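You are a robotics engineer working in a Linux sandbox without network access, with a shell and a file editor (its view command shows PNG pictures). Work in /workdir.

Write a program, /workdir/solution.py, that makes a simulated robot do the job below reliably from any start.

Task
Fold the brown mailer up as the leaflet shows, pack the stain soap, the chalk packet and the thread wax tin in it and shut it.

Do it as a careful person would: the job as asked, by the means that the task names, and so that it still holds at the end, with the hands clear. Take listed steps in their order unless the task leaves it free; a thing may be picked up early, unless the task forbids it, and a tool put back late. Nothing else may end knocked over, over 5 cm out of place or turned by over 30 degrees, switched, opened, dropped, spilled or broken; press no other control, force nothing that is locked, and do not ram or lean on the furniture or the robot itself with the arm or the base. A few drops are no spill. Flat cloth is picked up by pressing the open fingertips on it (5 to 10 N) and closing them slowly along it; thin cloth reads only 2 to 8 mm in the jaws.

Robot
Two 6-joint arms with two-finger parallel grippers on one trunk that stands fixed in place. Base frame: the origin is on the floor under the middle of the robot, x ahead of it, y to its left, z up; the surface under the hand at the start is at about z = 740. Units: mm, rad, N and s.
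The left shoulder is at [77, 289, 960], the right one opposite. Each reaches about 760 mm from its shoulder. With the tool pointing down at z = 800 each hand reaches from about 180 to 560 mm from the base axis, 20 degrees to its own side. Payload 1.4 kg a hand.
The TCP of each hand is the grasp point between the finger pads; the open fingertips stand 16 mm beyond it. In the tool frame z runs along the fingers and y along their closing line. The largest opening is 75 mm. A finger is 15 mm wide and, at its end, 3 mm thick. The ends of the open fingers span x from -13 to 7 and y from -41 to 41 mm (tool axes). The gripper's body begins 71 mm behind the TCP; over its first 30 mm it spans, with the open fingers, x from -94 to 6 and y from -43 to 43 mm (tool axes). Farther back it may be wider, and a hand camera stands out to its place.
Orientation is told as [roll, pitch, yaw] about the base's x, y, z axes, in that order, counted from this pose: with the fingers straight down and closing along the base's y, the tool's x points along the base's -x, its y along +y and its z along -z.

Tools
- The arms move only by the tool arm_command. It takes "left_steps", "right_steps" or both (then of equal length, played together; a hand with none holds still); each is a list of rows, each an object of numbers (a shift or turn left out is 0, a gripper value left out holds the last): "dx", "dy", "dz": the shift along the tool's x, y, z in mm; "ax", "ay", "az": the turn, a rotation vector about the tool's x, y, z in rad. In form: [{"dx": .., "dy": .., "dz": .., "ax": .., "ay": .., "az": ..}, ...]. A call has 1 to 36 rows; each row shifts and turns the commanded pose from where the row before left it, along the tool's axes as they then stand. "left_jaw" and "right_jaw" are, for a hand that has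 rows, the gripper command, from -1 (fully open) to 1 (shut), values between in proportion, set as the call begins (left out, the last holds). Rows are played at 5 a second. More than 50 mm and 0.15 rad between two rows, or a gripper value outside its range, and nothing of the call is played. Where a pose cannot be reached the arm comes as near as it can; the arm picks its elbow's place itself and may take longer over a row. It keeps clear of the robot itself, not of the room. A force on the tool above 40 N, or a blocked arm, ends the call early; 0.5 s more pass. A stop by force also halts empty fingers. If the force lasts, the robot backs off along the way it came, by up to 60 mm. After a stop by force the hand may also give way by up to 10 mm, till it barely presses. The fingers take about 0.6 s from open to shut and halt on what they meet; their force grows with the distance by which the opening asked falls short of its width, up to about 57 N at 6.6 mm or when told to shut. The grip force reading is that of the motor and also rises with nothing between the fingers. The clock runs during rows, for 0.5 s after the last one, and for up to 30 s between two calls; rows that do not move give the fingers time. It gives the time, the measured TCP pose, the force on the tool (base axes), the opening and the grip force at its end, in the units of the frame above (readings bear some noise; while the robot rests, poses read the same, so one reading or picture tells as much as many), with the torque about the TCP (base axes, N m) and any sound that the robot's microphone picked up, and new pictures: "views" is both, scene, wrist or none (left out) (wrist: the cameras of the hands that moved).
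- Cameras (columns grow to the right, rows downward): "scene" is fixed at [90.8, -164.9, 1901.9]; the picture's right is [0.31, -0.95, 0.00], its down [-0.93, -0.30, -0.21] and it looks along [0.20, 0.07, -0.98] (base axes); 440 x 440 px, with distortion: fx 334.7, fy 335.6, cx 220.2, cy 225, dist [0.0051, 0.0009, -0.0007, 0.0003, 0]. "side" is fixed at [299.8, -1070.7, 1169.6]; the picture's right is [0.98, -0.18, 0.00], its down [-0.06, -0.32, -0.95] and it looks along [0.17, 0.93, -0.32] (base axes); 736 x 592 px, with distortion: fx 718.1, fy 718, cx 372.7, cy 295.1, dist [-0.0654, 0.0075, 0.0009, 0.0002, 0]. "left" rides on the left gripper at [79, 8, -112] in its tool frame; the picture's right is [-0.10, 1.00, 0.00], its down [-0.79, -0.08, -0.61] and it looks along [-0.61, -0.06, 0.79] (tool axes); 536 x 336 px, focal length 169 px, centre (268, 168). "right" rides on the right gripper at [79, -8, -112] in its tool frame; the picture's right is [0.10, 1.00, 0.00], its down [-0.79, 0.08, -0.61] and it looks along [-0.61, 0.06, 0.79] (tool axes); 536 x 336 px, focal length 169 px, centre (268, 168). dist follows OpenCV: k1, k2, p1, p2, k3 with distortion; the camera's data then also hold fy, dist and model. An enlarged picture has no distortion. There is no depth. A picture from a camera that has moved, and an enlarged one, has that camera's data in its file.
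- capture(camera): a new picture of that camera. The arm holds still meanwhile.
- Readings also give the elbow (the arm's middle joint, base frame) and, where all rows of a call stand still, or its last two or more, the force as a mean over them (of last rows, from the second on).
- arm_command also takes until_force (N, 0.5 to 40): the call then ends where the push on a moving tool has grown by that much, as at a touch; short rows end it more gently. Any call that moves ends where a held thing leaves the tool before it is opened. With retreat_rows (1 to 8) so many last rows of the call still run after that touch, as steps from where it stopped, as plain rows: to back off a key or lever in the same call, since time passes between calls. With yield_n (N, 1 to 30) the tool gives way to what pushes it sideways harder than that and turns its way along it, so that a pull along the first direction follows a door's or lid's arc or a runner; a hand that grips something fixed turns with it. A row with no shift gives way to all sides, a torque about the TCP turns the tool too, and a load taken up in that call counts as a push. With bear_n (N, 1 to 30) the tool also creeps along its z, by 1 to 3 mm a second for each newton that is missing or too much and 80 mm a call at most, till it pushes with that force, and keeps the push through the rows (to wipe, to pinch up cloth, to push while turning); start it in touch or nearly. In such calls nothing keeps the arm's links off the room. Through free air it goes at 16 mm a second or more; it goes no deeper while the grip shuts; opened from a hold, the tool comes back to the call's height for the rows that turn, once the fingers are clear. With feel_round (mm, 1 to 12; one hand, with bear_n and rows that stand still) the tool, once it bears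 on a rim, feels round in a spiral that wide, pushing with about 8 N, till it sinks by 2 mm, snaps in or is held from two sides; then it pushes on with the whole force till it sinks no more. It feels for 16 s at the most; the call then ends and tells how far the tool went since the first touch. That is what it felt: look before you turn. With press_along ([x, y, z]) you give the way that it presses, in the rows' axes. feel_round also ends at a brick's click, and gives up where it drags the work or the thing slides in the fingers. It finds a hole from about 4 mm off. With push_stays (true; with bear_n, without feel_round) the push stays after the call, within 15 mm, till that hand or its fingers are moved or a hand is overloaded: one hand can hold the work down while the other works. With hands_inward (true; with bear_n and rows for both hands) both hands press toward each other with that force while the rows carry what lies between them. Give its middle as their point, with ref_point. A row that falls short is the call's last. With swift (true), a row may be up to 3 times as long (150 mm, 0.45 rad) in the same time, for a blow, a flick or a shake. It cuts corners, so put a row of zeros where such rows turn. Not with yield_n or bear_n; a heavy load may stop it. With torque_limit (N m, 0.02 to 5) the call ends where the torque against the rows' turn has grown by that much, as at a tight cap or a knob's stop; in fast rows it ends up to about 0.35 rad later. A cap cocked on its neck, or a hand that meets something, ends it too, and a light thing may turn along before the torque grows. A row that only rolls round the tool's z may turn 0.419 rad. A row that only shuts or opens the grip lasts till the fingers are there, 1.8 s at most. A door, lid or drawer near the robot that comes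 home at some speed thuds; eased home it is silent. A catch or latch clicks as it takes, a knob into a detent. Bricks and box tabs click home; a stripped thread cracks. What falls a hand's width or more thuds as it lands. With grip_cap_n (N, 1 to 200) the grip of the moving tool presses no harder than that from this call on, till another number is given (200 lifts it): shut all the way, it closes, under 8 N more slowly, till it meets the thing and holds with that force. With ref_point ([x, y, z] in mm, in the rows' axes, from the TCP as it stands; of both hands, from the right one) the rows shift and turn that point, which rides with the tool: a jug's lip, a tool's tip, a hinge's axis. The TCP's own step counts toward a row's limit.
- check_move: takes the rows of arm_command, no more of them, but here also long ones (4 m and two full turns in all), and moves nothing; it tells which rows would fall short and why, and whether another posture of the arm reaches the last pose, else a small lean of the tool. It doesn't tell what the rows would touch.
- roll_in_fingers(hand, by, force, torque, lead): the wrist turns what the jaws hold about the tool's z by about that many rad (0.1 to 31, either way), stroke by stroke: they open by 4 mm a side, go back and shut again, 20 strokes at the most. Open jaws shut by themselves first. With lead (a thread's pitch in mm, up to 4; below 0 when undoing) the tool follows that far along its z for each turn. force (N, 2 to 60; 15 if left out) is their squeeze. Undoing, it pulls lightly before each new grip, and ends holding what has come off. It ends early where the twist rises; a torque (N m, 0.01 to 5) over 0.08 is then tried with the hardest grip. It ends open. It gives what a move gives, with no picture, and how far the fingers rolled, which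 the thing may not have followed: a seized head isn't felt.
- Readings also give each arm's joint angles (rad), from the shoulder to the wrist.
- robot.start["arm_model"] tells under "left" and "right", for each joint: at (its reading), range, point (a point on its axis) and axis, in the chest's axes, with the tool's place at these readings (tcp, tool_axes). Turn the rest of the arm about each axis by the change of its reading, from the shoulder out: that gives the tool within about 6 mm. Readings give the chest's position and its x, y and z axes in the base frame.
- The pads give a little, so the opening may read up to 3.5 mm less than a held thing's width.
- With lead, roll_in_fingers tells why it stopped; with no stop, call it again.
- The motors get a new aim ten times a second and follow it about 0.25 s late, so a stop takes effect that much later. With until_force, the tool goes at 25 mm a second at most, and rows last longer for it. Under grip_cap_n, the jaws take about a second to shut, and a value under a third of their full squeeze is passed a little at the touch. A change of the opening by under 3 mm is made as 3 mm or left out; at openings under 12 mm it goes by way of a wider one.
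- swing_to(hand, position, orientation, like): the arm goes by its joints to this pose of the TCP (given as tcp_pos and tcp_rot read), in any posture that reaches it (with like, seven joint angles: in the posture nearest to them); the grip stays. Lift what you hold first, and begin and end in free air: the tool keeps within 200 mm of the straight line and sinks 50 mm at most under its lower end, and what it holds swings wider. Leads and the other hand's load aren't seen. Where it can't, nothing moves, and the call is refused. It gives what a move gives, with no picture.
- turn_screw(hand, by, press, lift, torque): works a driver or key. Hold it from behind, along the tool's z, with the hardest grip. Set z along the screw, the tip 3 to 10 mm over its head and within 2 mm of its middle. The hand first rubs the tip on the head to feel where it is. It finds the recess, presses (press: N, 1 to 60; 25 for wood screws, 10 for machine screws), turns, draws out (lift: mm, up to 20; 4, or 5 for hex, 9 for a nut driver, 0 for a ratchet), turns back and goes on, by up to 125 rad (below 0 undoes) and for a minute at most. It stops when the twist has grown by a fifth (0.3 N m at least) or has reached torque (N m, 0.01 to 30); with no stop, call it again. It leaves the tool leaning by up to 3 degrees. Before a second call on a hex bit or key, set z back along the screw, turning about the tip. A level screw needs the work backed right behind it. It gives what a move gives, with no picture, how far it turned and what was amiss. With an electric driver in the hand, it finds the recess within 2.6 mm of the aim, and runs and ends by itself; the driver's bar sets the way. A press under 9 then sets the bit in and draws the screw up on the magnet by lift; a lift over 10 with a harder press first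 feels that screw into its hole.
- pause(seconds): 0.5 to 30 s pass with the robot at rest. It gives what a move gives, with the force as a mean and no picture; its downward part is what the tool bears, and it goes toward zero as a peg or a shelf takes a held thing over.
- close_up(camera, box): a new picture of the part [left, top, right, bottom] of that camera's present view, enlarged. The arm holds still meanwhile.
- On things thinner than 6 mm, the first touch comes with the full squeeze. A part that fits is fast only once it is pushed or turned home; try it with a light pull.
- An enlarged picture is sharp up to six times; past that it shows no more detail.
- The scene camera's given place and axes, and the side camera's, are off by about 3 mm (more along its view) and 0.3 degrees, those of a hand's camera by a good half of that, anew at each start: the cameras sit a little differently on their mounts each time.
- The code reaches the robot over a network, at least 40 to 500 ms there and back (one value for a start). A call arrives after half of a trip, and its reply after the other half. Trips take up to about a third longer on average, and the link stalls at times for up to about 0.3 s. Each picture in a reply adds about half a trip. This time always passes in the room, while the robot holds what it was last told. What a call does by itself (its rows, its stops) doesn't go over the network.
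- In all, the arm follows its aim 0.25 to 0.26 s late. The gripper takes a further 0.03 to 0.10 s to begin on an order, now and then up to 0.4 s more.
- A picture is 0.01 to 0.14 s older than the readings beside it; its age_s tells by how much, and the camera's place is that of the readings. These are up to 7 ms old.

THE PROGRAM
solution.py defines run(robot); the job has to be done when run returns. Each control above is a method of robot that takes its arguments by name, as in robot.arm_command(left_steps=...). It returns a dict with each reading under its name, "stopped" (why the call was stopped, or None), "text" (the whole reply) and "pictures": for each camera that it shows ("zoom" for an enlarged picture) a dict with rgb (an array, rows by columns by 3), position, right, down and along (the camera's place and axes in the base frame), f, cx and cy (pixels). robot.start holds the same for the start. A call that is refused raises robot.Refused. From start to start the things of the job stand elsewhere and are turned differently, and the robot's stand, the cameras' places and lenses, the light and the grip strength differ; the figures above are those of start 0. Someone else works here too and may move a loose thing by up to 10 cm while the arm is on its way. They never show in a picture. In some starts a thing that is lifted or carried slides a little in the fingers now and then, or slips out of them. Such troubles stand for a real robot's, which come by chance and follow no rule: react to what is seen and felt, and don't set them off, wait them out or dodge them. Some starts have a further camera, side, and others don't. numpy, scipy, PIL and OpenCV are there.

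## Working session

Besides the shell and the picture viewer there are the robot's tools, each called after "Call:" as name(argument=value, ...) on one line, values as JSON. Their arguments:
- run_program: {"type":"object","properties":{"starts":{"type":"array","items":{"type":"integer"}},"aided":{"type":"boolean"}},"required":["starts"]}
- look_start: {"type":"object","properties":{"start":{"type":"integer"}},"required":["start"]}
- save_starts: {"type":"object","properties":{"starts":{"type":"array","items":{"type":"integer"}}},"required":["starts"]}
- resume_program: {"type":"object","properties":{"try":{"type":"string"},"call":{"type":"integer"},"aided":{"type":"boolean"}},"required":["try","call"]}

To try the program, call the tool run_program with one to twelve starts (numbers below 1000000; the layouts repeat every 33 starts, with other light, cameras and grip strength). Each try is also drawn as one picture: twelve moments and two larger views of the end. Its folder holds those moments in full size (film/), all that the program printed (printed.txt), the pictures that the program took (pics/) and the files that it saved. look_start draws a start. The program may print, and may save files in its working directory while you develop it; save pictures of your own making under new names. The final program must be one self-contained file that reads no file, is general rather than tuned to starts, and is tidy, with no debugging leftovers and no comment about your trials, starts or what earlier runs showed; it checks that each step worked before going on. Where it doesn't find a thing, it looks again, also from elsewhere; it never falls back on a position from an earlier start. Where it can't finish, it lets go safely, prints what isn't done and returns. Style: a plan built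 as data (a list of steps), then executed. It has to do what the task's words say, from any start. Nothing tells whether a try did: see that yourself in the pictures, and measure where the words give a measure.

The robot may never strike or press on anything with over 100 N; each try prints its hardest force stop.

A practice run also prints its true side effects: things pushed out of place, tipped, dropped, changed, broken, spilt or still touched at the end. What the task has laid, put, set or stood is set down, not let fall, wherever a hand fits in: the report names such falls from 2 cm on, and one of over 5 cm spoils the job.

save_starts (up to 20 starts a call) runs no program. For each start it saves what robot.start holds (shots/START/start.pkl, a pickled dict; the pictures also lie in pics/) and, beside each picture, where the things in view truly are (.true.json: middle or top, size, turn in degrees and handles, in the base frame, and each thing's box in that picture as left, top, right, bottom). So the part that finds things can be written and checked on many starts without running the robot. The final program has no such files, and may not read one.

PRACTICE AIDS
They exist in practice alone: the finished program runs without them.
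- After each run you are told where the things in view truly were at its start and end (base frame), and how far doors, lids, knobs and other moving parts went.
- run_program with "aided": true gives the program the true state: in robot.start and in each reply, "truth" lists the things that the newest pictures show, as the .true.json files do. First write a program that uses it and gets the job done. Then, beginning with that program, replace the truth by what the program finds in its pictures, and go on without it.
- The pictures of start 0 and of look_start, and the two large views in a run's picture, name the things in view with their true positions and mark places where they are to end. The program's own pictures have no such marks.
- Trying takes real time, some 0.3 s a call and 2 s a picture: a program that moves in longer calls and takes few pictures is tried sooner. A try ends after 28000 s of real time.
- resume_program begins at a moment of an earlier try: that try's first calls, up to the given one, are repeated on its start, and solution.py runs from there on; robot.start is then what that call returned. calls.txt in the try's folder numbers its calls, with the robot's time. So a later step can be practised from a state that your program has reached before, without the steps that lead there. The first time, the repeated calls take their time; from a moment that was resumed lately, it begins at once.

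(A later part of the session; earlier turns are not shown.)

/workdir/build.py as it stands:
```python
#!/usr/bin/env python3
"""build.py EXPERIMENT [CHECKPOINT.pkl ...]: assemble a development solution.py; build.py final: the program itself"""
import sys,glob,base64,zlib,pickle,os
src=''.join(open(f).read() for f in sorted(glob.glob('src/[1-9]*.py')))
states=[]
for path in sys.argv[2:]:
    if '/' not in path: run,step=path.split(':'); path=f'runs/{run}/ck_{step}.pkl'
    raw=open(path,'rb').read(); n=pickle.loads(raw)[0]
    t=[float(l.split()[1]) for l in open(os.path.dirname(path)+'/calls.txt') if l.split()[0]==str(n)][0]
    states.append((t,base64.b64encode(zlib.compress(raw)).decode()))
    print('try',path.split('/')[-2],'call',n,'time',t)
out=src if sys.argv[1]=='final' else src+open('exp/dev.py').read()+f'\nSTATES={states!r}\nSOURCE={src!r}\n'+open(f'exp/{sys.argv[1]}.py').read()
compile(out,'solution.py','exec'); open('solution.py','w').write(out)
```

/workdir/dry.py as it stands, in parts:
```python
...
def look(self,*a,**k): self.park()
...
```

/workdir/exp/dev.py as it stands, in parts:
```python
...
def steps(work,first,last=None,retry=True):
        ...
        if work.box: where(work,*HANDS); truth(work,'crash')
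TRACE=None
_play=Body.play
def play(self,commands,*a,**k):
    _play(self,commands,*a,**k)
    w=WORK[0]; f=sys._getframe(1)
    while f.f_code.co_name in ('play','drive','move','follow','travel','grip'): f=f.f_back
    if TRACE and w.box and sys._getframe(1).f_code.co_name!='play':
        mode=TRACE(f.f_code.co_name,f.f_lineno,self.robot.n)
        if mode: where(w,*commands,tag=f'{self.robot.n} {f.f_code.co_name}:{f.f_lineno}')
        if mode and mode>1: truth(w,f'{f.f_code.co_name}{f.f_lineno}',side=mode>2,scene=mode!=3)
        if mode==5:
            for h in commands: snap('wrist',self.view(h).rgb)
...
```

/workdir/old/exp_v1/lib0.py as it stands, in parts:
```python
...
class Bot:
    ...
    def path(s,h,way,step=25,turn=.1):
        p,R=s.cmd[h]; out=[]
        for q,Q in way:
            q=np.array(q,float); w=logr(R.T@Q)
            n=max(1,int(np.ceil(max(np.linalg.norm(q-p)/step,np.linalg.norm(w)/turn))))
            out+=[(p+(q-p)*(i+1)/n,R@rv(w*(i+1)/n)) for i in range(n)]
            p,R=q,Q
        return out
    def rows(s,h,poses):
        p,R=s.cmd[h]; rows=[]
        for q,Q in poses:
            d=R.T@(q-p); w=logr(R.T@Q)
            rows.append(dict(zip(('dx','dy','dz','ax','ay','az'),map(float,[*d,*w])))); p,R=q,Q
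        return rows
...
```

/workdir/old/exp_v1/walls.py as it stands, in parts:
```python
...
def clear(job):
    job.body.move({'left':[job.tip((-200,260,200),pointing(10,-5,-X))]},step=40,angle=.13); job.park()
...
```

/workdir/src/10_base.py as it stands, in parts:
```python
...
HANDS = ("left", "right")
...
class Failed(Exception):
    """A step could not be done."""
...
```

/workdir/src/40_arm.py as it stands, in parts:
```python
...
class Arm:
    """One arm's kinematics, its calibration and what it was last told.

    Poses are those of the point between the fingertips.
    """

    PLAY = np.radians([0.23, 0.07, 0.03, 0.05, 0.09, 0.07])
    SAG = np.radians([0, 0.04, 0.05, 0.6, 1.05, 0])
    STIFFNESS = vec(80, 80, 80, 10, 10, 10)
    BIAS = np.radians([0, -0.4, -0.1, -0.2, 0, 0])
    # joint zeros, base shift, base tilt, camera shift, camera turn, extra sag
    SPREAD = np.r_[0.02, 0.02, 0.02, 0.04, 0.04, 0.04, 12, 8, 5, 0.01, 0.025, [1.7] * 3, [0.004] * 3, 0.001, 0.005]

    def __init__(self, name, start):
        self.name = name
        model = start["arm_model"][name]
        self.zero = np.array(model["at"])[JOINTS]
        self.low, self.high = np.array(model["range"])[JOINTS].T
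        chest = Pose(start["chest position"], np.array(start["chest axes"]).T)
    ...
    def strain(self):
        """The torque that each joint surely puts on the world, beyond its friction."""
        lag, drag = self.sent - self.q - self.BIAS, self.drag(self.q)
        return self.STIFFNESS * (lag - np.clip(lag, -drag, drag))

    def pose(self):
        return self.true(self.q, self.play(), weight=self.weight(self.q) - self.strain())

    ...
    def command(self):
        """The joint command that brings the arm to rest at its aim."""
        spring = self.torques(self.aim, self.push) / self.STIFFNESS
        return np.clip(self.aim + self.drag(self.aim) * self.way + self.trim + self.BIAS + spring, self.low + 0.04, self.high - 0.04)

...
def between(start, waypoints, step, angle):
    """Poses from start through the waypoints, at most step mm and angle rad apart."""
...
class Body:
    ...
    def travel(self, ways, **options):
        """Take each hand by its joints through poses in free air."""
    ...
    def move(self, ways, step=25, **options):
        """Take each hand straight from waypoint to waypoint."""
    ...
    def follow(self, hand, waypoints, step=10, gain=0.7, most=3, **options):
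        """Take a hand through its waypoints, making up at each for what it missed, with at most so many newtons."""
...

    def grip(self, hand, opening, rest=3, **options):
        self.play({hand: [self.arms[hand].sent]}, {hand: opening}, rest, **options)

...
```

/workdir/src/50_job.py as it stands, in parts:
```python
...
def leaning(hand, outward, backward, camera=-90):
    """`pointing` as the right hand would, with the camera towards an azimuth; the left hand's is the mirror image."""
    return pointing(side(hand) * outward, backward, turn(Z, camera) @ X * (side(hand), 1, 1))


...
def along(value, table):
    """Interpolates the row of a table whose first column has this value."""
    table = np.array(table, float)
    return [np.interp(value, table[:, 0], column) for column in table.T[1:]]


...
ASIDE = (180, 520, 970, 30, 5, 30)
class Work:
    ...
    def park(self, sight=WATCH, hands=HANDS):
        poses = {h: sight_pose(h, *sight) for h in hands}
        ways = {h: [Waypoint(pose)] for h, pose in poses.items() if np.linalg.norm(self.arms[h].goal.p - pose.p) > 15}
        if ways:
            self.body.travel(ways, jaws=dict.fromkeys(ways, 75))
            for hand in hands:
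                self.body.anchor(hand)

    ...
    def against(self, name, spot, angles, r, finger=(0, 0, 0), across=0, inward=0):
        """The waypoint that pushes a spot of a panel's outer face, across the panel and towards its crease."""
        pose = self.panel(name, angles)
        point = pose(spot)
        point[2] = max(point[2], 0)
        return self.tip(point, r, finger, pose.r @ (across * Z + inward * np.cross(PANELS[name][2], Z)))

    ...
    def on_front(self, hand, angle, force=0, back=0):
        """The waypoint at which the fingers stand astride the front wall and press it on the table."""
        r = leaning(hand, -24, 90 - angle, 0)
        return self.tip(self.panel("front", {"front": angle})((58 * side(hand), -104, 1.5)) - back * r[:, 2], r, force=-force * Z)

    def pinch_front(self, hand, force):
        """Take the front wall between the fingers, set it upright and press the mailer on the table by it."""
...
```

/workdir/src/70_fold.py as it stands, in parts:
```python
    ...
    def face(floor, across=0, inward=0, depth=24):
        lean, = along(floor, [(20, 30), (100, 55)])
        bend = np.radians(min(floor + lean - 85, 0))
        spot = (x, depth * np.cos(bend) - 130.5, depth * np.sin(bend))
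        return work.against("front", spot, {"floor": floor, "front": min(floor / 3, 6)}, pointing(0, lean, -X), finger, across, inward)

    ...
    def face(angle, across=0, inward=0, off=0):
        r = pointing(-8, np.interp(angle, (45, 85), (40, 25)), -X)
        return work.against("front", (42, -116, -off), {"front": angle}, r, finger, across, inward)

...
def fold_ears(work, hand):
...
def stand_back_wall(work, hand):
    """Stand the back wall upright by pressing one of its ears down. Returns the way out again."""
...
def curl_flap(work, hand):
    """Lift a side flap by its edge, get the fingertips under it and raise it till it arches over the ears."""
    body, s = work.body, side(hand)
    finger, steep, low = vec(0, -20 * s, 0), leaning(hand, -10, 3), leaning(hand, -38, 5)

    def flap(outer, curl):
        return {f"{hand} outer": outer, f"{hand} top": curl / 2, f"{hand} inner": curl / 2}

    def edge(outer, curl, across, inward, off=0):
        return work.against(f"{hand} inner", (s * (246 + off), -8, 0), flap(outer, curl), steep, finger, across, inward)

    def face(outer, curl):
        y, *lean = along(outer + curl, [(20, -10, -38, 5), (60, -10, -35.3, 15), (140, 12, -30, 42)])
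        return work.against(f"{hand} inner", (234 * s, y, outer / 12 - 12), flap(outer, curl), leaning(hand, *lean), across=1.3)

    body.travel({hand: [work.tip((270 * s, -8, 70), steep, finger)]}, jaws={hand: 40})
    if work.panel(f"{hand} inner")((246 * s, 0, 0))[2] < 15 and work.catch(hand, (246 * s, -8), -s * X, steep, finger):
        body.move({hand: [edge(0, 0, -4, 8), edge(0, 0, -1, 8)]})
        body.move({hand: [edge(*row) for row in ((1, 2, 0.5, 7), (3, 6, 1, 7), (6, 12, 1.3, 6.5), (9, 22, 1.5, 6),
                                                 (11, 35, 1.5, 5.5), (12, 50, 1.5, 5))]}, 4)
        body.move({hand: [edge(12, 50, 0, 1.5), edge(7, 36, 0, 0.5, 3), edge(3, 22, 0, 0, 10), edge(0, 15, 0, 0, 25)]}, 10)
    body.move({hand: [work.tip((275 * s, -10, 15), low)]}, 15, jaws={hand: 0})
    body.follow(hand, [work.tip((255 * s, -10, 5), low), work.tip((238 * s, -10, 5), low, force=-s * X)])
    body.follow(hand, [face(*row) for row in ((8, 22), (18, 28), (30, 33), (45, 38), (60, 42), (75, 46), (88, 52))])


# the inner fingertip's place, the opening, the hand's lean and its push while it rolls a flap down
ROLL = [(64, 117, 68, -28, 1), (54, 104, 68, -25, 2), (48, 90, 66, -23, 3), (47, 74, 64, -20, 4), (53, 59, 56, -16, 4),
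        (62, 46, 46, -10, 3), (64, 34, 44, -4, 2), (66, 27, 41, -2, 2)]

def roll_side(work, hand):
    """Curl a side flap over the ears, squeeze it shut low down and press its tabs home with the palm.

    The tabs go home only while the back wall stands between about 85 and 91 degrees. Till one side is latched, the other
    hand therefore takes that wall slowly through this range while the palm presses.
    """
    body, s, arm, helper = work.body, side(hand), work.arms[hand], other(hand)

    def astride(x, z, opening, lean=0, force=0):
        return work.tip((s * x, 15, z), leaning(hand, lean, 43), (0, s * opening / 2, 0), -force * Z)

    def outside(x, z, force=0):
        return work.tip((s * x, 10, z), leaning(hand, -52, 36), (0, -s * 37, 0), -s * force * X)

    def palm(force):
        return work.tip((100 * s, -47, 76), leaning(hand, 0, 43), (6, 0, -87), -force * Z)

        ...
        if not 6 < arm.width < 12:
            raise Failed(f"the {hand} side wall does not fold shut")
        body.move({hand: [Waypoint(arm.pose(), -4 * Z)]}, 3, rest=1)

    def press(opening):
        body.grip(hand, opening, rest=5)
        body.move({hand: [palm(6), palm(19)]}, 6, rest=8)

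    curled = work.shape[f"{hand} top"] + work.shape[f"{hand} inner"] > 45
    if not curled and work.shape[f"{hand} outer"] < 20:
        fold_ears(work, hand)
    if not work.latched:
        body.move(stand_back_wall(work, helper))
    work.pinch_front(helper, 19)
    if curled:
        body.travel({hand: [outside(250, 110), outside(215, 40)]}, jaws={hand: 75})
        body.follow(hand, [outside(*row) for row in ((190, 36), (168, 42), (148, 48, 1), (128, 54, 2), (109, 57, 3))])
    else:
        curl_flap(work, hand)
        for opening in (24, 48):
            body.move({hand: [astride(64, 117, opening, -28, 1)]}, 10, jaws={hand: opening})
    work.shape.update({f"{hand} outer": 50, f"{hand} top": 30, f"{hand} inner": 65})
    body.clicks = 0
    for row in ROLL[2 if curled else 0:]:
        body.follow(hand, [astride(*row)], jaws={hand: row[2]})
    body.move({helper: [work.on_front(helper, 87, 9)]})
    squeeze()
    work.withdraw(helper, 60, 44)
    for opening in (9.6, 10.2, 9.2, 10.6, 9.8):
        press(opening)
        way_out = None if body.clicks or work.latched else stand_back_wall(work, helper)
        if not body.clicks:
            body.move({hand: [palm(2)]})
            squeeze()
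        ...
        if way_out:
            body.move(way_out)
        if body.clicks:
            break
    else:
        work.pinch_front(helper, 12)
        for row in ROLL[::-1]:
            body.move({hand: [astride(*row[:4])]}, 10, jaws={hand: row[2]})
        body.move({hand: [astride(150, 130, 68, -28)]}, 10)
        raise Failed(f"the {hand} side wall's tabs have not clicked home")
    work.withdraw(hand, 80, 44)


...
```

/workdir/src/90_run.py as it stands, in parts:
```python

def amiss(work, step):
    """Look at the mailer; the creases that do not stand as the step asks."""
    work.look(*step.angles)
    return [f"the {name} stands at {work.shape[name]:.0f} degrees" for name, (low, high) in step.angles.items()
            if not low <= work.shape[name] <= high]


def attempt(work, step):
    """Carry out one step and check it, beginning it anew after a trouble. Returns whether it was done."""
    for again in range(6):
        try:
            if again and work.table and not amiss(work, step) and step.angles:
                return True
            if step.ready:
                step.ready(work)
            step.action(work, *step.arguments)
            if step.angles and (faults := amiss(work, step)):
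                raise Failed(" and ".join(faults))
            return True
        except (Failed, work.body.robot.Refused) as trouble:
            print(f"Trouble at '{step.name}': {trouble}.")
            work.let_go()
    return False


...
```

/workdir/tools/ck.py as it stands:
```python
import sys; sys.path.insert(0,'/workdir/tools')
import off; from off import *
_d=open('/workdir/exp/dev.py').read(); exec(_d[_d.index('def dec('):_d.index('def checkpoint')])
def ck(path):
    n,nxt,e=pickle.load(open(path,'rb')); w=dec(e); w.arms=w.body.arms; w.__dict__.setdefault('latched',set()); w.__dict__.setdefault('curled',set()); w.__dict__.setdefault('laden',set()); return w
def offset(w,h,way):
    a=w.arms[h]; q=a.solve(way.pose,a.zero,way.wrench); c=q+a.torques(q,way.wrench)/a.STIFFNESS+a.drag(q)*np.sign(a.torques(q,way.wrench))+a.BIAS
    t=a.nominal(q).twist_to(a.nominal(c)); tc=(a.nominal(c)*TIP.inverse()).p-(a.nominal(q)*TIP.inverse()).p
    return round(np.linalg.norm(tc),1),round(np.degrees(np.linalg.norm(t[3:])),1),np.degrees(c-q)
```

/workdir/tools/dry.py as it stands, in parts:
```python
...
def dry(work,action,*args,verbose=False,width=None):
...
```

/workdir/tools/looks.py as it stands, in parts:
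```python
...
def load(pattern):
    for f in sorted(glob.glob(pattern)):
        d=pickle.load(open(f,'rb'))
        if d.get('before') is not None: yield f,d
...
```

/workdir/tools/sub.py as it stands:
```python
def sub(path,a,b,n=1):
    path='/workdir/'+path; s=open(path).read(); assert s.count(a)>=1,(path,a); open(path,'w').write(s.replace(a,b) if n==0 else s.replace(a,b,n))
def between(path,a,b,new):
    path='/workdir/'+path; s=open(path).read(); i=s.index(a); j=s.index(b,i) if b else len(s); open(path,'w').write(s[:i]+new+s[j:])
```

Call:
run_program(starts=[0,5,13,9])

```text
start 0: the program ran to its end; ended at 73 s after 41 calls; force stops 0; side effects: none; picture: runs/115_start0/film.png
truly, at the start (base frame, mm): brown mailer middle [279.0, -58.0, 741.0], turned -91.0 degrees; stain soap middle [239.0, 310.0, 749.0], turned 39.0 degrees; brown mailer inside top [283.0, -59.0, 743.0], turned -91.0 degrees; chalk packet middle [567.0, 89.0, 748.0], turned -180.0 degrees; thread wax tin middle [414.0, -346.0, 748.0], turned 39.0 degrees; brown mailer right back ear middle [371.0, -188.0, 741.0], turned to 0.0 degrees (shut 90.0, open 0.0); brown mailer left wall top middle [284.0, 117.0, 741.0], turned to 0.0 degrees (shut 90.0, open 0.0); brown mailer left inner wall middle [285.0, 155.0, 741.0], turned to 0.0 degrees (shut 90.0, open 0.0); brown mailer left outer wall middle [283.0, 80.0, 741.0], turned to 0.0 degrees (shut 90.0, open 0.0); brown mailer right outer wall middle [276.0, -196.0, 741.0], turned to 0.0 degrees (shut 90.0, open 0.0); brown mailer left back ear middle [377.0, 67.0, 741.0], turned to 0.0 degrees (shut 90.0, open 0.0); brown mailer right wall top middle [275.0, -234.0, 741.0], turned to 0.0 degrees (shut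 90.0, open 0.0); brown mailer right inner wall middle [274.0, -271.0, 741.0], turned to 0.0 degrees (shut 90.0, open 0.0); brown mailer right lid wing middle [467.0, -181.0, 741.0], turned to 0.0 degrees (shut 90.0, open 0.0); brown mailer back wall middle [375.0, -61.0, 741.0], turned to -0.0 degrees (shut 90.0, open 0.0); brown mailer left front ear middle [188.0, 71.0, 741.0], turned to -0.0 degrees (shut 90.0, open 0.0)
truly, at the end (base frame, mm): brown mailer middle [279.0, -58.0, 741.0], turned -91.0 degrees; stain soap middle [239.0, 310.0, 749.0], turned 39.0 degrees; brown mailer inside top [283.0, -59.0, 743.0], turned -91.0 degrees; chalk packet middle [567.0, 89.0, 748.0], turned -180.0 degrees; thread wax tin middle [414.0, -346.0, 748.0], turned 39.0 degrees; brown mailer right inner wall middle [274.0, -271.0, 741.0], turned to 0.0 degrees (shut 90.0, open 0.0); brown mailer right wall top middle [275.0, -234.0, 741.0], turned to 0.0 degrees (shut 90.0, open 0.0); brown mailer right outer wall middle [276.0, -196.0, 741.0], turned to 0.0 degrees (shut 90.0, open 0.0); brown mailer left inner wall middle [285.0, 155.0, 741.0], turned to 0.0 degrees (shut 90.0, open 0.0); brown mailer right front ear middle [181.0, -184.0, 741.0], turned to -0.0 degrees (shut 90.0, open 0.0); brown mailer right back ear middle [371.0, -188.0, 741.0], turned to 0.0 degrees (shut 90.0, open 0.0); brown mailer left wall top middle [284.0, 117.0, 741.0], turned to 0.0 degrees (shut 90.0, open 0.0); brown mailer left outer wall middle [283.0, 80.0, 741.0], turned to 0.0 degrees (shut 90.0, open 0.0); brown mailer left front ear middle [188.0, 71.0, 741.0], turned to -0.0 degrees (shut 90.0, open 0.0); brown mailer left back ear middle [377.0, 67.0, 741.0], turned to 0.0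 degrees (shut 90.0, open 0.0); brown mailer right lid wing middle [467.0, -181.0, 741.0], turned to 0.0 degrees (shut 90.0, open 0.0)
truly, parts that move: brown mailer right back ear turns from 90 (shut) to 0 (open) degrees: 0 at the start, 0 to 0 on the way, 0 at the end; brown mailer left wall top turns from 90 (shut) to 0 (open) degrees: 0 at the start, 0 to 0 on the way, 0 at the end; brown mailer left inner wall turns from 90 (shut) to 0 (open) degrees: 0 at the start, 0 to 0 on the way, 0 at the end; brown mailer left outer wall turns from 90 (shut) to 0 (open) degrees: 0 at the start, 0 to 0 on the way, 0 at the end; brown mailer right outer wall turns from 90 (shut) to 0 (open) degrees: 0 at the start, 0 to 0 on the way, 0 at the end; brown mailer left back ear turns from 90 (shut) to 0 (open) degrees: 0 at the start, 0 to 0 on the way, 0 at the end; brown mailer right wall top turns from 90 (shut) to 0 (open) degrees: 0 at the start, 0 to 0 on the way, 0 at the end; brown mailer right inner wall turns from 90 (shut) to 0 (open) degrees: 0 at the start, 0 to 0 on the way, 0 at the end

start 5: the program ran to its end; ended at 79 s after 41 calls; force stops 0; side effects: none; picture: runs/115_start5/film.png
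truly, at the start (base frame, mm): brown mailer middle [363.0, 83.0, 741.0], turned -95.0 degrees; stain soap middle [247.0, 310.0, 749.0], turned 161.0 degrees; brown mailer inside top [367.0, 83.0, 743.0], turned -95.0 degrees; chalk packet middle [417.0, 389.0, 748.0], turned -141.0 degrees; thread wax tin middle [329.0, -319.0, 748.0], turned -90.0 degrees; brown mailer right front ear middle [257.0, -35.0, 741.0], turned to -0.0 degrees (shut 90.0, open 0.0); brown mailer right outer wall middle [350.0, -54.0, 741.0], turned to 0.0 degrees (shut 90.0, open 0.0); brown mailer right wall top middle [346.0, -92.0, 741.0], turned to 0.0 degrees (shut 90.0, open 0.0); brown mailer front wall middle [267.0, 92.0, 741.0], turned to 0.0 degrees (shut 90.0, open 0.0); brown mailer right inner wall middle [343.0, -129.0, 741.0], turned to 0.0 degrees (shut 90.0, open 0.0); brown mailer left front ear middle [280.0, 219.0, 741.0], turned to -0.0 degrees (shut 90.0, open 0.0); brown mailer left outer wall middle [375.0, 221.0, 741.0], turned to 0.0 degrees (shut 90.0, open 0.0); brown mailer right back ear middle [445.0, -53.0, 741.0], turned to 0.0 degrees (shut 90.0, open 0.0); brown mailer left wall top middle [379.0, 258.0, 741.0], turned to 0.0 degrees (shut 90.0, open 0.0); brown mailer left inner wall middle [382.0, 295.0, 741.0], turned to 0.0 degrees (shut 90.0, open 0.0); brown mailer back wall middle [458.0, 74.0, 741.0], turned to -0.0 degrees (shut 90.0, open 0.0)
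truly, at the end (base frame, mm): brown mailer middle [363.0, 83.0, 741.0], turned -95.0 degrees; stain soap middle [247.0, 310.0, 749.0], turned 161.0 degrees; brown mailer inside top [367.0, 83.0, 743.0], turned -95.0 degrees; chalk packet middle [417.0, 389.0, 748.0], turned -141.0 degrees; thread wax tin middle [329.0, -319.0, 748.0], turned -90.0 degrees; brown mailer left front ear middle [280.0, 219.0, 741.0], turned to -0.0 degrees (shut 90.0, open 0.0); brown mailer left wall top middle [379.0, 258.0, 741.0], turned to 0.0 degrees (shut 90.0, open 0.0); brown mailer left outer wall middle [375.0, 221.0, 741.0], turned to 0.0 degrees (shut 90.0, open 0.0); brown mailer left inner wall middle [382.0, 295.0, 741.0], turned to 0.0 degrees (shut 90.0, open 0.0); brown mailer right inner wall middle [343.0, -129.0, 741.0], turned to 0.0 degrees (shut 90.0, open 0.0); brown mailer front wall middle [267.0, 92.0, 741.0], turned to 0.0 degrees (shut 90.0, open 0.0); brown mailer right wall top middle [346.0, -92.0, 741.0], turned to 0.0 degrees (shut 90.0, open 0.0); brown mailer left back ear middle [469.0, 201.0, 741.0], turned to 0.0 degrees (shut 90.0, open 0.0); brown mailer right outer wall middle [350.0, -54.0, 741.0], turned to 0.0 degrees (shut 90.0, open 0.0); brown mailer right front ear middle [257.0, -35.0, 741.0], turned to -0.0 degrees (shut 90.0, open 0.0); brown mailer back wall middle [458.0, 74.0, 741.0], turned to -0.0 degrees (shut 90.0, open 0.0)
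truly, parts that move: brown mailer right front ear turns from 90 (shut) to 0 (open) degrees: -0 at the start, -0 to -0 on the way, -0 at the end; brown mailer right outer wall turns from 90 (shut) to 0 (open) degrees: 0 at the start, 0 to 0 on the way, 0 at the end; brown mailer right wall top turns from 90 (shut) to 0 (open) degrees: 0 at the start, 0 to 0 on the way, 0 at the end; brown mailer front wall turns from 90 (shut) to 0 (open) degrees: 0 at the start, 0 to 0 on the way, 0 at the end; brown mailer right inner wall turns from 90 (shut) to 0 (open) degrees: 0 at the start, 0 to 0 on the way, 0 at the end; brown mailer left front ear turns from 90 (shut) to 0 (open) degrees: -0 at the start, -0 to -0 on the way, -0 at the end; brown mailer left outer wall turns from 90 (shut) to 0 (open) degrees: 0 at the start, 0 to 0 on the way, 0 at the end; brown mailer right back ear turns from 90 (shut) to 0 (open) degrees: 0 at the start, 0 to 0 on the way, 0 at the end

start 13: the program ran to its end; ended at 80 s after 41 calls; force stops 0; side effects: none; picture: runs/115_start13/film.png
truly, at the start (base frame, mm): brown mailer middle [575.0, 57.0, 741.0], turned 74.0 degrees; stain soap middle [492.0, 430.0, 749.0], turned -114.0 degrees; brown mailer inside top [571.0, 59.0, 743.0], turned 74.0 degrees; chalk packet middle [411.0, 336.0, 748.0], turned 73.0 degrees; thread wax tin middle [502.0, -341.0, 748.0], turned -134.0 degrees; brown mailer left lid wing middle [359.0, -3.0, 741.0], turned to 0.0 degrees (shut 90.0, open 0.0); brown mailer left back ear middle [448.0, -39.0, 741.0], turned to 0.0 degrees (shut 90.0, open 0.0); brown mailer tuck flap middle [305.0, 136.0, 741.0], turned to -0.0 degrees (shut 90.0, open 0.0); brown mailer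 right lid wing middle [424.0, 224.0, 741.0], turned to 0.0 degrees (shut 90.0, open 0.0); brown mailer left inner wall middle [515.0, -147.0, 741.0], turned to 0.0 degrees (shut 90.0, open 0.0); brown mailer left wall top middle [526.0, -111.0, 741.0], turned to 0.0 degrees (shut 90.0, open 0.0); brown mailer lid middle [392.0, 110.0, 741.0], turned to -0.0 degrees (shut 90.0, open 0.0); brown mailer left outer wall middle [536.0, -75.0, 741.0], turned to 0.0 degrees (shut 90.0, open 0.0); brown mailer back wall middle [482.0, 84.0, 741.0], turned to -0.0 degrees (shut 90.0, open 0.0); brown mailer right back ear middle [519.0, 206.0, 741.0], turned to 0.0 degrees (shut 90.0, open 0.0); brown mailer left front ear middle [630.0, -91.0, 741.0], turned to -0.0 degrees (shut 90.0, open 0.0)
truly, at the end (base frame, mm): brown mailer middle [575.0, 57.0, 741.0], turned 74.0 degrees; stain soap middle [492.0, 430.0, 749.0], turned -114.0 degrees; brown mailer inside top [571.0, 59.0, 743.0], turned 74.0 degrees; chalk packet middle [411.0, 336.0, 748.0], turned 73.0 degrees; thread wax tin middle [502.0, -341.0, 748.0], turned -134.0 degrees; brown mailer tuck flap middle [305.0, 136.0, 741.0], turned to -0.0 degrees (shut 90.0, open 0.0); brown mailer right lid wing middle [424.0, 224.0, 741.0], turned to 0.0 degrees (shut 90.0, open 0.0); brown mailer lid middle [392.0, 110.0, 741.0], turned to -0.0 degrees (shut 90.0, open 0.0); brown mailer right back ear middle [519.0, 206.0, 741.0], turned to 0.0 degrees (shut 90.0, open 0.0); brown mailer left lid wing middle [359.0, -3.0, 741.0], turned to 0.0 degrees (shut 90.0, open 0.0); brown mailer left inner wall middle [515.0, -147.0, 741.0], turned to 0.0 degrees (shut 90.0, open 0.0); brown mailer back wall middle [482.0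, 84.0, 741.0], turned to -0.0 degrees (shut 90.0, open 0.0); brown mailer left back ear middle [448.0, -39.0, 741.0], turned to 0.0 degrees (shut 90.0, open 0.0); brown mailer left wall top middle [526.0, -111.0, 741.0], turned to 0.0 degrees (shut 90.0, open 0.0)
truly, parts that move: brown mailer left lid wing turns from 90 (shut) to 0 (open) degrees: 0 at the start, 0 to 0 on the way, 0 at the end; brown mailer left back ear turns from 90 (shut) to 0 (open) degrees: 0 at the start, 0 to 0 on the way, 0 at the end; brown mailer tuck flap turns from 90 (shut) to 0 (open) degrees: -0 at the start, -0 to -0 on the way, -0 at the end; brown mailer right lid wing turns from 90 (shut) to 0 (open) degrees: 0 at the start, 0 to 0 on the way, 0 at the end; brown mailer left inner wall turns from 90 (shut) to 0 (open) degrees: 0 at the start, 0 to 0 on the way, 0 at the end; brown mailer left wall top turns from 90 (shut) to 0 (open) degrees: 0 at the start, 0 to 0 on the way, 0 at the end; brown mailer lid turns from 90 (shut) to 0 (open) degrees: -0 at the start, -0 to -0 on the way, -0 at the end; brown mailer left outer wall turns from 90 (shut) to 0 (open) degrees: 0 at the start, 0 to 0 on the way, 0 at the end

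start 9: the program ran to its end; ended at 74 s after 41 calls; force stops 0; side effects: none; picture: runs/115_start9/film.png
truly, at the start (base frame, mm): brown mailer middle [463.0, -65.0, 741.0], turned 36.0 degrees; stain soap middle [492.0, 253.0, 749.0], turned 1.0 degrees; brown mailer inside top [460.0, -62.0, 743.0], turned 36.0 degrees; chalk packet middle [386.0, 314.0, 748.0], turned -15.0 degrees; thread wax tin middle [598.0, -419.0, 748.0], turned 142.0 degrees; brown mailer left wall top middle [321.0, -169.0, 741.0], turned to 0.0 degrees (shut 90.0, open 0.0); brown mailer left inner wall middle [290.0, -190.0, 741.0], turned to 0.0 degrees (shut 90.0, open 0.0); brown mailer left outer wall middle [351.0, -146.0, 741.0], turned to 0.0 degrees (shut 90.0, open 0.0); brown mailer left back ear middle [304.0, -64.0, 741.0], turned to 0.0 degrees (shut 90.0, open 0.0); brown mailer left front ear middle [415.0, -217.0, 741.0], turned to -0.0 degrees (shut 90.0, open 0.0); brown mailer left lid wing middle [255.0, 20.0, 741.0], turned to 0.0 degrees (shut 90.0, open 0.0); brown mailer back wall middle [406.0, 13.0, 741.0], turned to -0.0 degrees (shut 90.0, open 0.0); brown mailer front wall middle [519.0, -143.0, 741.0], turned to 0.0 degrees (shut 90.0, open 0.0); brown mailer lid middle [351.0, 89.0, 741.0], turned to -0.0 degrees (shut 90.0, open 0.0); brown mailer tuck flap middle [297.0, 162.0, 741.0], turned to -0.0 degrees (shut 90.0, open 0.0); brown mailer right back ear middle [510.0, 86.0, 741.0], turned to 0.0 degrees (shut 90.0, open 0.0)
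truly, at the end (base frame, mm): brown mailer middle [463.0, -65.0, 741.0], turned 36.0 degrees; stain soap middle [492.0, 253.0, 749.0], turned 1.0 degrees; brown mailer inside top [460.0, -62.0, 743.0], turned 36.0 degrees; chalk packet middle [386.0, 314.0, 748.0], turned -15.0 degrees; thread wax tin middle [598.0, -419.0, 748.0], turned 142.0 degrees; brown mailer left inner wall middle [290.0, -190.0, 741.0], turned to 0.0 degrees (shut 90.0, open 0.0); brown mailer tuck flap middle [297.0, 162.0, 741.0], turned to -0.0 degrees (shut 90.0, open 0.0); brown mailer left wall top middle [321.0, -169.0, 741.0], turned to 0.0 degrees (shut 90.0, open 0.0); brown mailer left outer wall middle [351.0, -146.0, 741.0], turned to 0.0 degrees (shut 90.0, open 0.0); brown mailer left front ear middle [415.0, -217.0, 741.0], turned to -0.0 degrees (shut 90.0, open 0.0); brown mailer lid middle [351.0, 89.0, 741.0], turned to -0.0 degrees (shut 90.0, open 0.0); brown mailer right lid wing middle [446.0, 159.0, 741.0], turned to 0.0 degrees (shut 90.0, open 0.0); brown mailer left back ear middle [304.0, -64.0, 741.0], turned to 0.0 degrees (shut 90.0, open 0.0); brown mailer left lid wing middle [255.0, 20.0, 741.0], turned to 0.0 degrees (shut 90.0, open 0.0); brown mailer front wall middle [519.0, -143.0, 741.0], turned to 0.0 degrees (shut 90.0, open 0.0); brown mailer back wall middle [406.0, 13.0, 741.0], turned to -0.0 degrees (shut 90.0, open 0.0)
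truly, parts that move: brown mailer left wall top turns from 90 (shut) to 0 (open) degrees: 0 at the start, 0 to 0 on the way, 0 at the end; brown mailer left inner wall turns from 90 (shut) to 0 (open) degrees: 0 at the start, 0 to 0 on the way, 0 at the end; brown mailer left outer wall turns from 90 (shut) to 0 (open) degrees: 0 at the start, 0 to 0 on the way, 0 at the end; brown mailer left back ear turns from 90 (shut) to 0 (open) degrees: 0 at the start, 0 to 0 on the way, 0 at the end; brown mailer left front ear turns from 90 (shut) to 0 (open) degrees: -0 at the start, -0 to -0 on the way, -0 at the end; brown mailer left lid wing turns from 90 (shut) to 0 (open) degrees: 0 at the start, 0 to 0 on the way, 0 at the end; brown mailer back wall turns from 90 (shut) to 0 (open) degrees: -0 at the start, -0 to -0 on the way, -0 at the end; brown mailer front wall turns from 90 (shut) to 0 (open) degrees: 0 at the start, 0 to 0 on the way, 0 at the end
```

```bash
cd /workdir; python3 - <<'E'
import glob,pickle,numpy as np
np.set_printoptions(precision=2,suppress=True,linewidth=200)
for f in sorted(glob.glob('runs/115_*/rows.pkl')):
    R=pickle.load(open(f,'rb'))
    for h in ('left','right'):
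        d=np.degrees([r[1]-r[2]-r[3] for r in R[2:] if r[0]==h]); print(f[5:17],h,len(d),d.mean(0),d.std(0))
E
```

```text
115_start0/r left 8 [-0.07 -0.02 -0.13 -0.01  0.13 -0.19] [0.12 0.31 0.14 0.2  0.44 0.21]
115_start0/r right 9 [ 0.05 -0.09 -0.1  -0.01 -0.14 -0.03] [0.19 0.3  0.23 0.22 0.14 0.17]
115_start13/ left 8 [ 0.09 -0.06 -0.05 -0.03  0.03 -0.12] [0.15 0.31 0.37 0.32 0.38 0.23]
115_start13/ right 9 [-0.03  0.01 -0.19 -0.06 -0.14 -0.09] [0.35 0.39 0.27 0.39 0.25 0.39]
115_start5/r left 8 [ 0.15 -0.18  0.05 -0.18  0.09  0.08] [0.14 0.27 0.23 0.31 0.52 0.1 ]
115_start5/r right 9 [ 0.11 -0.1  -0.14  0.03 -0.11 -0.  ] [0.16 0.3  0.29 0.32 0.21 0.26]
115_start9/r left 8 [-0.05 -0.15 -0.   -0.09  0.16 -0.11] [0.23 0.36 0.24 0.22 0.53 0.36]
115_start9/r right 9 [ 0.16 -0.07 -0.22 -0.03 -0.05 -0.14] [0.24 0.22 0.33 0.33 0.1  0.19]
```

```bash
cd /workdir; python3 - <<'E'
import sys; sys.path.insert(0,'tools')
from sub import *
sub('src/40_arm.py','''    BIAS = np.radians([0, -0.4, -0.1, -0.2, 0, 0])
''','')
sub('src/40_arm.py','self.sent - self.q - self.BIAS, self','self.sent - self.q, self')
sub('src/40_arm.py',' + self.trim + self.BIAS + spring',' + self.trim + spring')
sub('src/70_fold.py','''    def face(outer, curl):
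        y, *lean = along(outer + curl, [(20, -10, -38, 5), (60, -10, -35.3, 15), (140, 12, -30, 42)])
        return work.against(f"{hand} inner", (234 * s, y, outer / 12 - 12), flap(outer, curl), leaning(hand, *lean), across=1.3)
''','''    def face(outer, curl, opening):
        x, y, *lean = along(outer + curl, [(30, 234, -10, -38, 7), (60, 229, -10, -36, 15), (130, 222, 12, -42, 42)])
        return work.against(f"{hand} inner", (x * s, y, outer / 10 - 12), flap(outer, curl), leaning(hand, *lean),
                            (0, s * opening / 2, 0), 1.4)
''')
sub('src/70_fold.py','''    body.follow(hand, [face(*row) for row in ((8, 22), (18, 28), (30, 33), (45, 38), (60, 42), (75, 46), (88, 52))])
''','''    for row in ((8, 22, 0), (18, 28, 0), (30, 33, 15), (45, 36, 32), (60, 38, 48), (75, 40, 60)):
        body.follow(hand, [face(*row)], jaws={hand: row[2]})
''')
between('src/70_fold.py','ROLL = [','def roll_side','''ROLL = [(77, 108, 60, -48, 1), (66, 105, 60, -43, 2), (59, 98, 60, -34, 3), (55, 88, 59, -27, 4), (54, 74, 57, -21, 4.5),
        (57, 59, 52, -16, 4.5), (63, 46, 45, -10, 3.5), (64, 34, 44, -4, 2), (66, 27, 41, -2, 2)]


''')
between('src/70_fold.py','    def outside(x, z, force=0):','    def palm(','')
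between('src/70_fold.py','    curled = work.shape[f"{hand} top"]','    body.move({helper: [work.on_front(helper, 87, 9)]})','''    raised = work.shape[f"{hand} outer"] > 30
    if not raised:
        fold_ears(work, hand)
    if not work.latched:
        body.move(stand_back_wall(work, helper))
    work.pinch_front(helper, 19)
    if raised:
        body.travel({hand: [astride(220, 150, 60, -45), astride(200, 88, 60, -56)]}, jaws={hand: 60})
        body.follow(hand, [astride(x, z, 60, -56) for x, z in ((178, 86), (156, 87), (136, 91), (116, 97), (96, 103))])
    else:
        curl_flap(work, hand)
    work.shape.update({f"{hand} outer": 50, f"{hand} top": 30, f"{hand} inner": 45})
    body.clicks = 0
    for row in ROLL:
        body.follow(hand, [astride(*row)], jaws={hand: row[2]})
        if np.linalg.norm(arm.pose().p - arm.goal.p) > 24:
            raise Failed(f"the {hand} side flap has jammed between the fingers")
''')
sub('src/70_fold.py','body.move({hand: [astride(150, 130, 68, -28)]}, 10)','body.move({hand: [astride(150, 130, 60, -45)]}, 10)')
sub('src/40_arm.py','def grip(self','def grip(self')
between('src/80_plan.py','def amiss(','def attempt','''def amiss(work, step):
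    """Look at the mailer; what is not as the step asks."""
    work.look(*step.angles)
    faults = [f"the {name} stands at {work.shape[name]:.0f} degrees" for name, (low, high) in step.angles.items()
              if not low <= work.shape[name] <= high]
    return faults + [f"the {h} tabs are not home" for h in HANDS if f"{h} inner" in step.angles and h not in work.latched]


''') if 0 else None
between('src/90_run.py','def amiss(','def attempt','''def amiss(work, step):
    """Look at the mailer; what is not as the step asks."""
    work.look(*step.angles)
    faults = [f"the {name} stands at {work.shape[name]:.0f} degrees" for name, (low, high) in step.angles.items()
              if not low <= work.shape[name] <= high]
    return faults + [f"the {h} tabs are not home" for h in HANDS if f"{h} inner" in step.angles and h not in work.latched]


''')
E
grep -n "BIAS" -r src tools exp; cat tools/dry.py | head -60; N=400 NOITEM=1 ./lg.sh runs/111_start0 | grep -E "roll_side_r|trouble|TROUBLE|fold_ears" | cut -c1-200
```

```text
tools/ck.py:7:    a=w.arms[h]; q=a.solve(way.pose,a.zero,way.wrench); c=q+a.torques(q,way.wrench)/a.STIFFNESS+a.drag(q)*np.sign(a.torques(q,way.wrench))+a.BIAS
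"""dry(work, action, *args): run an action on a make-believe robot that goes where it is aimed; tells the least joint slack and clipped pushes"""
import sys; sys.path.insert(0,'/workdir/tools')
from ck import *
import copy
class Fake:
    class Refused(Exception): pass
    def pause(s,**k): pass
def dry(work,action,*args,verbose=False,width=None):
    body=work.body; body.robot=Fake(); body.clicks=0; notes={}
    def drive(plans,jaws=None,**k):
        f=sys._getframe(1)
        while f.f_code.co_name in ('drive','move','follow','travel','grip'): f=f.f_back
        for h,plan in plans.items():
            a=body.arms[h]
            for q,a.goal,a.push in plan:
                sl=np.degrees(np.minimum(q-a.low,a.high-q)); key=(f.f_code.co_name,f.f_lineno,h[0])
                load=(np.abs(a.torques(q,a.push))/a.STIFFNESS+a.drag(q)).max()
                old=notes.get(key,(999,0,0,0))
                notes[key]=(min(old[0],sl.min()),old[1] if old[0]<sl.min() else sl.argmin(),max(old[2],load),max(old[3],np.linalg.norm(a.push[:3])))
                a.aim=a.q=a.sent=q
        play({},jaws)
    def play(commands,jaws=None,*a,**k):
        for h,o in (jaws or {}).items(): body.arms[h].width=max(o,width or 3)
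        body.clicks+=1
    body.drive=drive; body.play=play; work.look=lambda *a:None; work.catch_=work.catch
    work.catch=lambda *a,**k: work.catch_(*a,**k) or True
    err=None
    try: action(work,*args)
    except Failed as e:
        import traceback; err=f'{e} @{[f.lineno for f in traceback.extract_tb(e.__traceback__)][1:3]}'
    del work.catch
    if verbose:
        for k,v in notes.items(): print('  ',k,'slack %.0f (j%d) load %.3f push %.1f'%v)
    k=min(notes,key=lambda k:notes[k][0]) if notes else None
    if not notes: return err or "-"
    return err or '%.0f(j%d %s:%d)'%(*notes[k][:2],k[2],k[1])
[220] fold_ears_r: front=84 Lfe=-4 Rfe=-4 | 385 -3 -89 err -1.2 4.0 -0.2
[272] fold_ears_r: front=78 back=70 Lfe=-4 | 383 -5 -90 err -0.3 3.9 0.2
[324] fold_ears_l: front=78 back=68 Lfe=72(76) Lbe=95(99) | 380 -2 -88 err -0.5 3.8 -0.6
[372] TROUBLE in roll_side_r : <run_path>.Failed: the right side wall does not fold shut @ ['roll_side:1665', 'squeeze:1640']
[374] trouble: front=84 back=78(87) Lfe=72(76) Rfe=72(90) Lbe=95(99) Router=0(50) Rtop=-0(30) Rinner=0(65) | 392 -19 -88 err -12.5 20.8 -0.6
[382] roll_side_r: front=86 back=78 Lfe=72 Rfe=72(-2) Rtop=-0(5) Rinner=0 | 392 -19 -88 err -0.8 4.3 -0.5
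[450] TROUBLE in roll_side_r : <run_path>.Failed: the right side wall does not fold shut @ ['roll_side:1665', 'squeeze:1640']
[452] trouble: front=83(87) back=90 Lfe=72 Rfe=77(89) Lbe=95 Rbe=57(92) Router=7(50) Rtop=134(30) Rinner=-11(65) | 412 -14 -86 err -20.8 -0.7 -2.5
[462] roll_side_r: front=82(86) back=82 Lfe=72 Rfe=94 Router=23 Rinner=2(66) | 407 -18 -88 err -1.7 3.9 0.2
[477] roll_side_r: front=86 back=82 Lfe=72 Rfe=94 Router=23 Rinner=2(66) | 388 -6 -90 err -0.7 4.8 -0.6
[518] roll_side_r: front=88 back=88 Lfe=72 | 391 -11 -88 err -1.6 4.6 -0.4
```

```bash
cd /workdir; sed -i 's/+a.BIAS//' tools/ck.py; python3 - <<'E'
import sys; sys.path.insert(0,'tools')
from dry import *
for st,h in (('r','right'),('l','left')):
  for outer in (0,50):
    out=[]
    for s in (0,2,5,9,11,7,3):
        w=ck(f'runs/111_start{s}/ck_roll_side_{st}.pkl'); w.shape[h+' outer']=outer
        out.append(dry(w,roll_side,h,width=9))
    print(h,outer,out)
E
cat > exp/t1.py <<'E'
def experiment(work,nxt):
    global TRACE,STOP
    STOP=2
    work.park(ASIDE); work.park()
    TRACE=lambda f,l,n: 2 if f in ('fold_ear',) and sys._getframe(2).f_back.f_back.f_back.f_locals.get('wall','front')=='front' else 0
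    steps(work,nxt,nxt)
E
python3 build.py t1 111_start0:fold_ears_r
```

```text
right 0 ['the front wall is not between the fingers @[263, 197]', 'the front wall is not between the fingers @[263, 197]', 'the front wall is not between the fingers @[263, 197]', 'the front wall is not between the fingers @[263, 197]', 'the front wall is not between the fingers @[263, 197]', 'the front wall is not between the fingers @[263, 197]', 'the front wall is not between the fingers @[263, 197]']
right 50 ['the front wall is not between the fingers @[263, 197]', 'the front wall is not between the fingers @[263, 197]', 'the front wall is not between the fingers @[263, 197]', 'the front wall is not between the fingers @[263, 197]', 'the front wall is not between the fingers @[263, 197]', 'the front wall is not between the fingers @[263, 197]', 'the front wall is not between the fingers @[263, 197]']
left 0 ['the front wall is not between the fingers @[260, 175]', 'the front wall is not between the fingers @[263, 197]', 'the front wall is not between the fingers @[263, 197]', 'the front wall is not between the fingers @[263, 197]', 'the front wall is not between the fingers @[263, 197]', 'the front wall is not between the fingers @[263, 197]', 'the front wall is not between the fingers @[263, 197]']
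left 50 ['the front wall is not between the fingers @[263, 197]', 'the front wall is not between the fingers @[263, 197]', 'the front wall is not between the fingers @[263, 197]', 'the front wall is not between the fingers @[263, 197]', 'the front wall is not between the fingers @[263, 197]', 'the front wall is not between the fingers @[263, 197]', 'the front wall is not between the fingers @[263, 197]']
try 111_start0 call 205 time 454.5
```

```bash
cd /workdir; python3 - <<'E'
import sys; sys.path.insert(0,'tools')
from sub import *
sub('tools/dry.py',"        play({},jaws)\n","        play({},jaws)\n        if f.f_code.co_name=='squeeze': body.arms[h].width=9\n")
sub('exp/dev.py',"        mode=TRACE(","        LOC.clear(); LOC.update(f.f_locals)\n        mode=TRACE(")
sub('exp/dev.py',"TRACE=None\n","TRACE=None; LOC={}\n")
E
python3 - <<'E'
import sys; sys.path.insert(0,'tools')
from dry import *
for st,h in (('r','right'),('l','left')):
  for outer in (0,50):
    out=[]
    for s in (0,2,5,9,11,7,3):
        w=ck(f'runs/111_start{s}/ck_roll_side_{st}.pkl'); w.shape[h+' outer']=outer
        out.append(dry(w,roll_side,h))
    print(h,outer,out)
E
cat > exp/t1.py <<'E'
def experiment(work,nxt):
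    global TRACE,STOP
    STOP=2
    work.park(ASIDE); work.park()
    TRACE=lambda f,l,n: 4 if f=='fold_ear' and LOC['wall']=='front' else 0
    steps(work,nxt,nxt)
E
python3 build.py t1 111_start0:fold_ears_r
```

```text
right 0 ['13(j5 l:195)', '17(j5 l:195)', '17(j5 l:195)', '20(j5 l:195)', '19(j5 l:195)', '19(j3 l:193)', '20(j3 r:216)']
right 50 ['13(j5 l:195)', '17(j5 l:195)', '17(j5 l:195)', '20(j5 l:195)', '19(j5 l:195)', '19(j3 l:193)', '21(j3 l:193)']
left 0 ['16(j5 l:159)', '20(j3 r:195)', '21(j3 l:216)', '22(j3 r:195)', '22(j3 l:216)', '19(j3 l:216)', '20(j3 r:195)']
left 50 ['21(j3 r:195)', '20(j3 r:195)', '23(j3 r:195)', '22(j3 r:195)', '23(j3 r:195)', '21(j3 r:195)', '20(j3 r:195)']
try 111_start0 call 205 time 454.5
```

Call:
resume_program(try="111_start0", call=205, aided=true)

```text
start 0: the program ran to its end; ended at 587 s after 118 calls; force stops 0; side effects: none; picture: runs/116_start0/film.png
truly, at the start (base frame, mm): brown mailer middle [279.0, -58.0, 741.0], turned -91.0 degrees; stain soap middle [239.0, 310.0, 749.0], turned 39.0 degrees; brown mailer inside top [283.0, -59.0, 743.0], turned -91.0 degrees; chalk packet middle [567.0, 89.0, 748.0], turned -180.0 degrees; thread wax tin middle [414.0, -346.0, 748.0], turned 39.0 degrees; brown mailer right back ear middle [371.0, -188.0, 741.0], turned to 0.0 degrees (shut 90.0, open 0.0); brown mailer left wall top middle [284.0, 117.0, 741.0], turned to 0.0 degrees (shut 90.0, open 0.0); brown mailer left inner wall middle [285.0, 155.0, 741.0], turned to 0.0 degrees (shut 90.0, open 0.0); brown mailer left outer wall middle [283.0, 80.0, 741.0], turned to 0.0 degrees (shut 90.0, open 0.0); brown mailer right outer wall middle [276.0, -196.0, 741.0], turned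 to 0.0 degrees (shut 90.0, open 0.0); brown mailer left back ear middle [377.0, 67.0, 741.0], turned to 0.0 degrees (shut 90.0, open 0.0); brown mailer right wall top middle [275.0, -234.0, 741.0], turned to 0.0 degrees (shut 90.0, open 0.0); brown mailer right inner wall middle [274.0, -271.0, 741.0], turned to 0.0 degrees (shut 90.0, open 0.0); brown mailer right lid wing middle [467.0, -181.0, 741.0], turned to 0.0 degrees (shut 90.0, open 0.0); brown mailer back wall middle [375.0, -61.0, 741.0], turned to -0.0 degrees (shut 90.0, open 0.0); brown mailer left front ear middle [188.0, 71.0, 741.0], turned to -0.0 degrees (shut 90.0, open 0.0)
truly, at the end (base frame, mm): brown mailer middle [384.0, -7.0, 742.0], turned -90.0 degrees; stain soap middle [398.0, 406.0, 749.0], turned 18.0 degrees; brown mailer inside top [388.0, -7.0, 743.0], turned -90.0 degrees; chalk packet middle [283.0, 461.0, 748.0], turned -179.0 degrees; thread wax tin middle [394.0, -399.0, 748.0], turned 30.0 degrees; brown mailer left front ear middle [314.0, 121.0, 774.0], turned to -4.4 degrees (shut 90.0, open 0.0); brown mailer right lid wing middle [492.0, -124.0, 862.0], turned to 0.1 degrees (shut 90.0, open 0.0); brown mailer left lid wing middle [491.0, 111.0, 862.0], turned to 0.2 degrees (shut 90.0, open 0.0); brown mailer right front ear middle [344.0, -108.0, 779.0], turned to 87.5 degrees (shut 90.0, open 0.0); brown mailer left inner wall middle [384.0, 206.0, 742.0], turned to -0.0 degrees (shut 90.0, open 0.0); brown mailer right inner wall middle [385.0, -220.0, 742.0], turned to 0.3 degrees (shut 90.0, open 0.0); brown mailer left wall top middle [384.0, 169.0, 742.0], turned to 1.0 degrees (shut 90.0, open 0.0); brown mailer right wall top middle [385.0, -183.0, 742.0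], turned to -0.3 degrees (shut 90.0, open 0.0); brown mailer right back ear middle [432.0, -106.0, 782.0], turned to 92.0 degrees (shut 90.0, open 0.0); brown mailer left outer wall middle [384.0, 131.0, 741.0], turned to -0.0 degrees (shut 90.0, open 0.0); brown mailer right outer wall middle [385.0, -145.0, 742.0], turned to 0.0 degrees (shut 90.0, open 0.0)
truly, parts that move: brown mailer right back ear turns from 90 (shut) to 0 (open) degrees: 0 at the start, -20 to 156.2 on the way, 92 at the end; brown mailer left wall top turns from 90 (shut) to 0 (open) degrees: 0 at the start, 0 to 1 on the way, 1 at the end; brown mailer left inner wall turns from 90 (shut) to 0 (open) degrees: 0 at the start, 0 to 0 on the way, -0 at the end; brown mailer left outer wall turns from 90 (shut) to 0 (open) degrees: 0 at the start, -0.1 to 2.1 on the way, -0 at the end; brown mailer right outer wall turns from 90 (shut) to 0 (open) degrees: 0 at the start, 0 to 1.7 on the way, 0 at the end; brown mailer left back ear turns from 90 (shut) to 0 (open) degrees: 0 at the start, -20 to 0.5 on the way, -7.6 at the end; brown mailer right wall top turns from 90 (shut) to 0 (open) degrees: 0 at the start, -0.4 to 0 on the way, -0.3 at the end; brown mailer right inner wall turns from 90 (shut) to 0 (open) degrees: 0 at the start, 0 to 0.4 on the way, 0.3 at the end
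```

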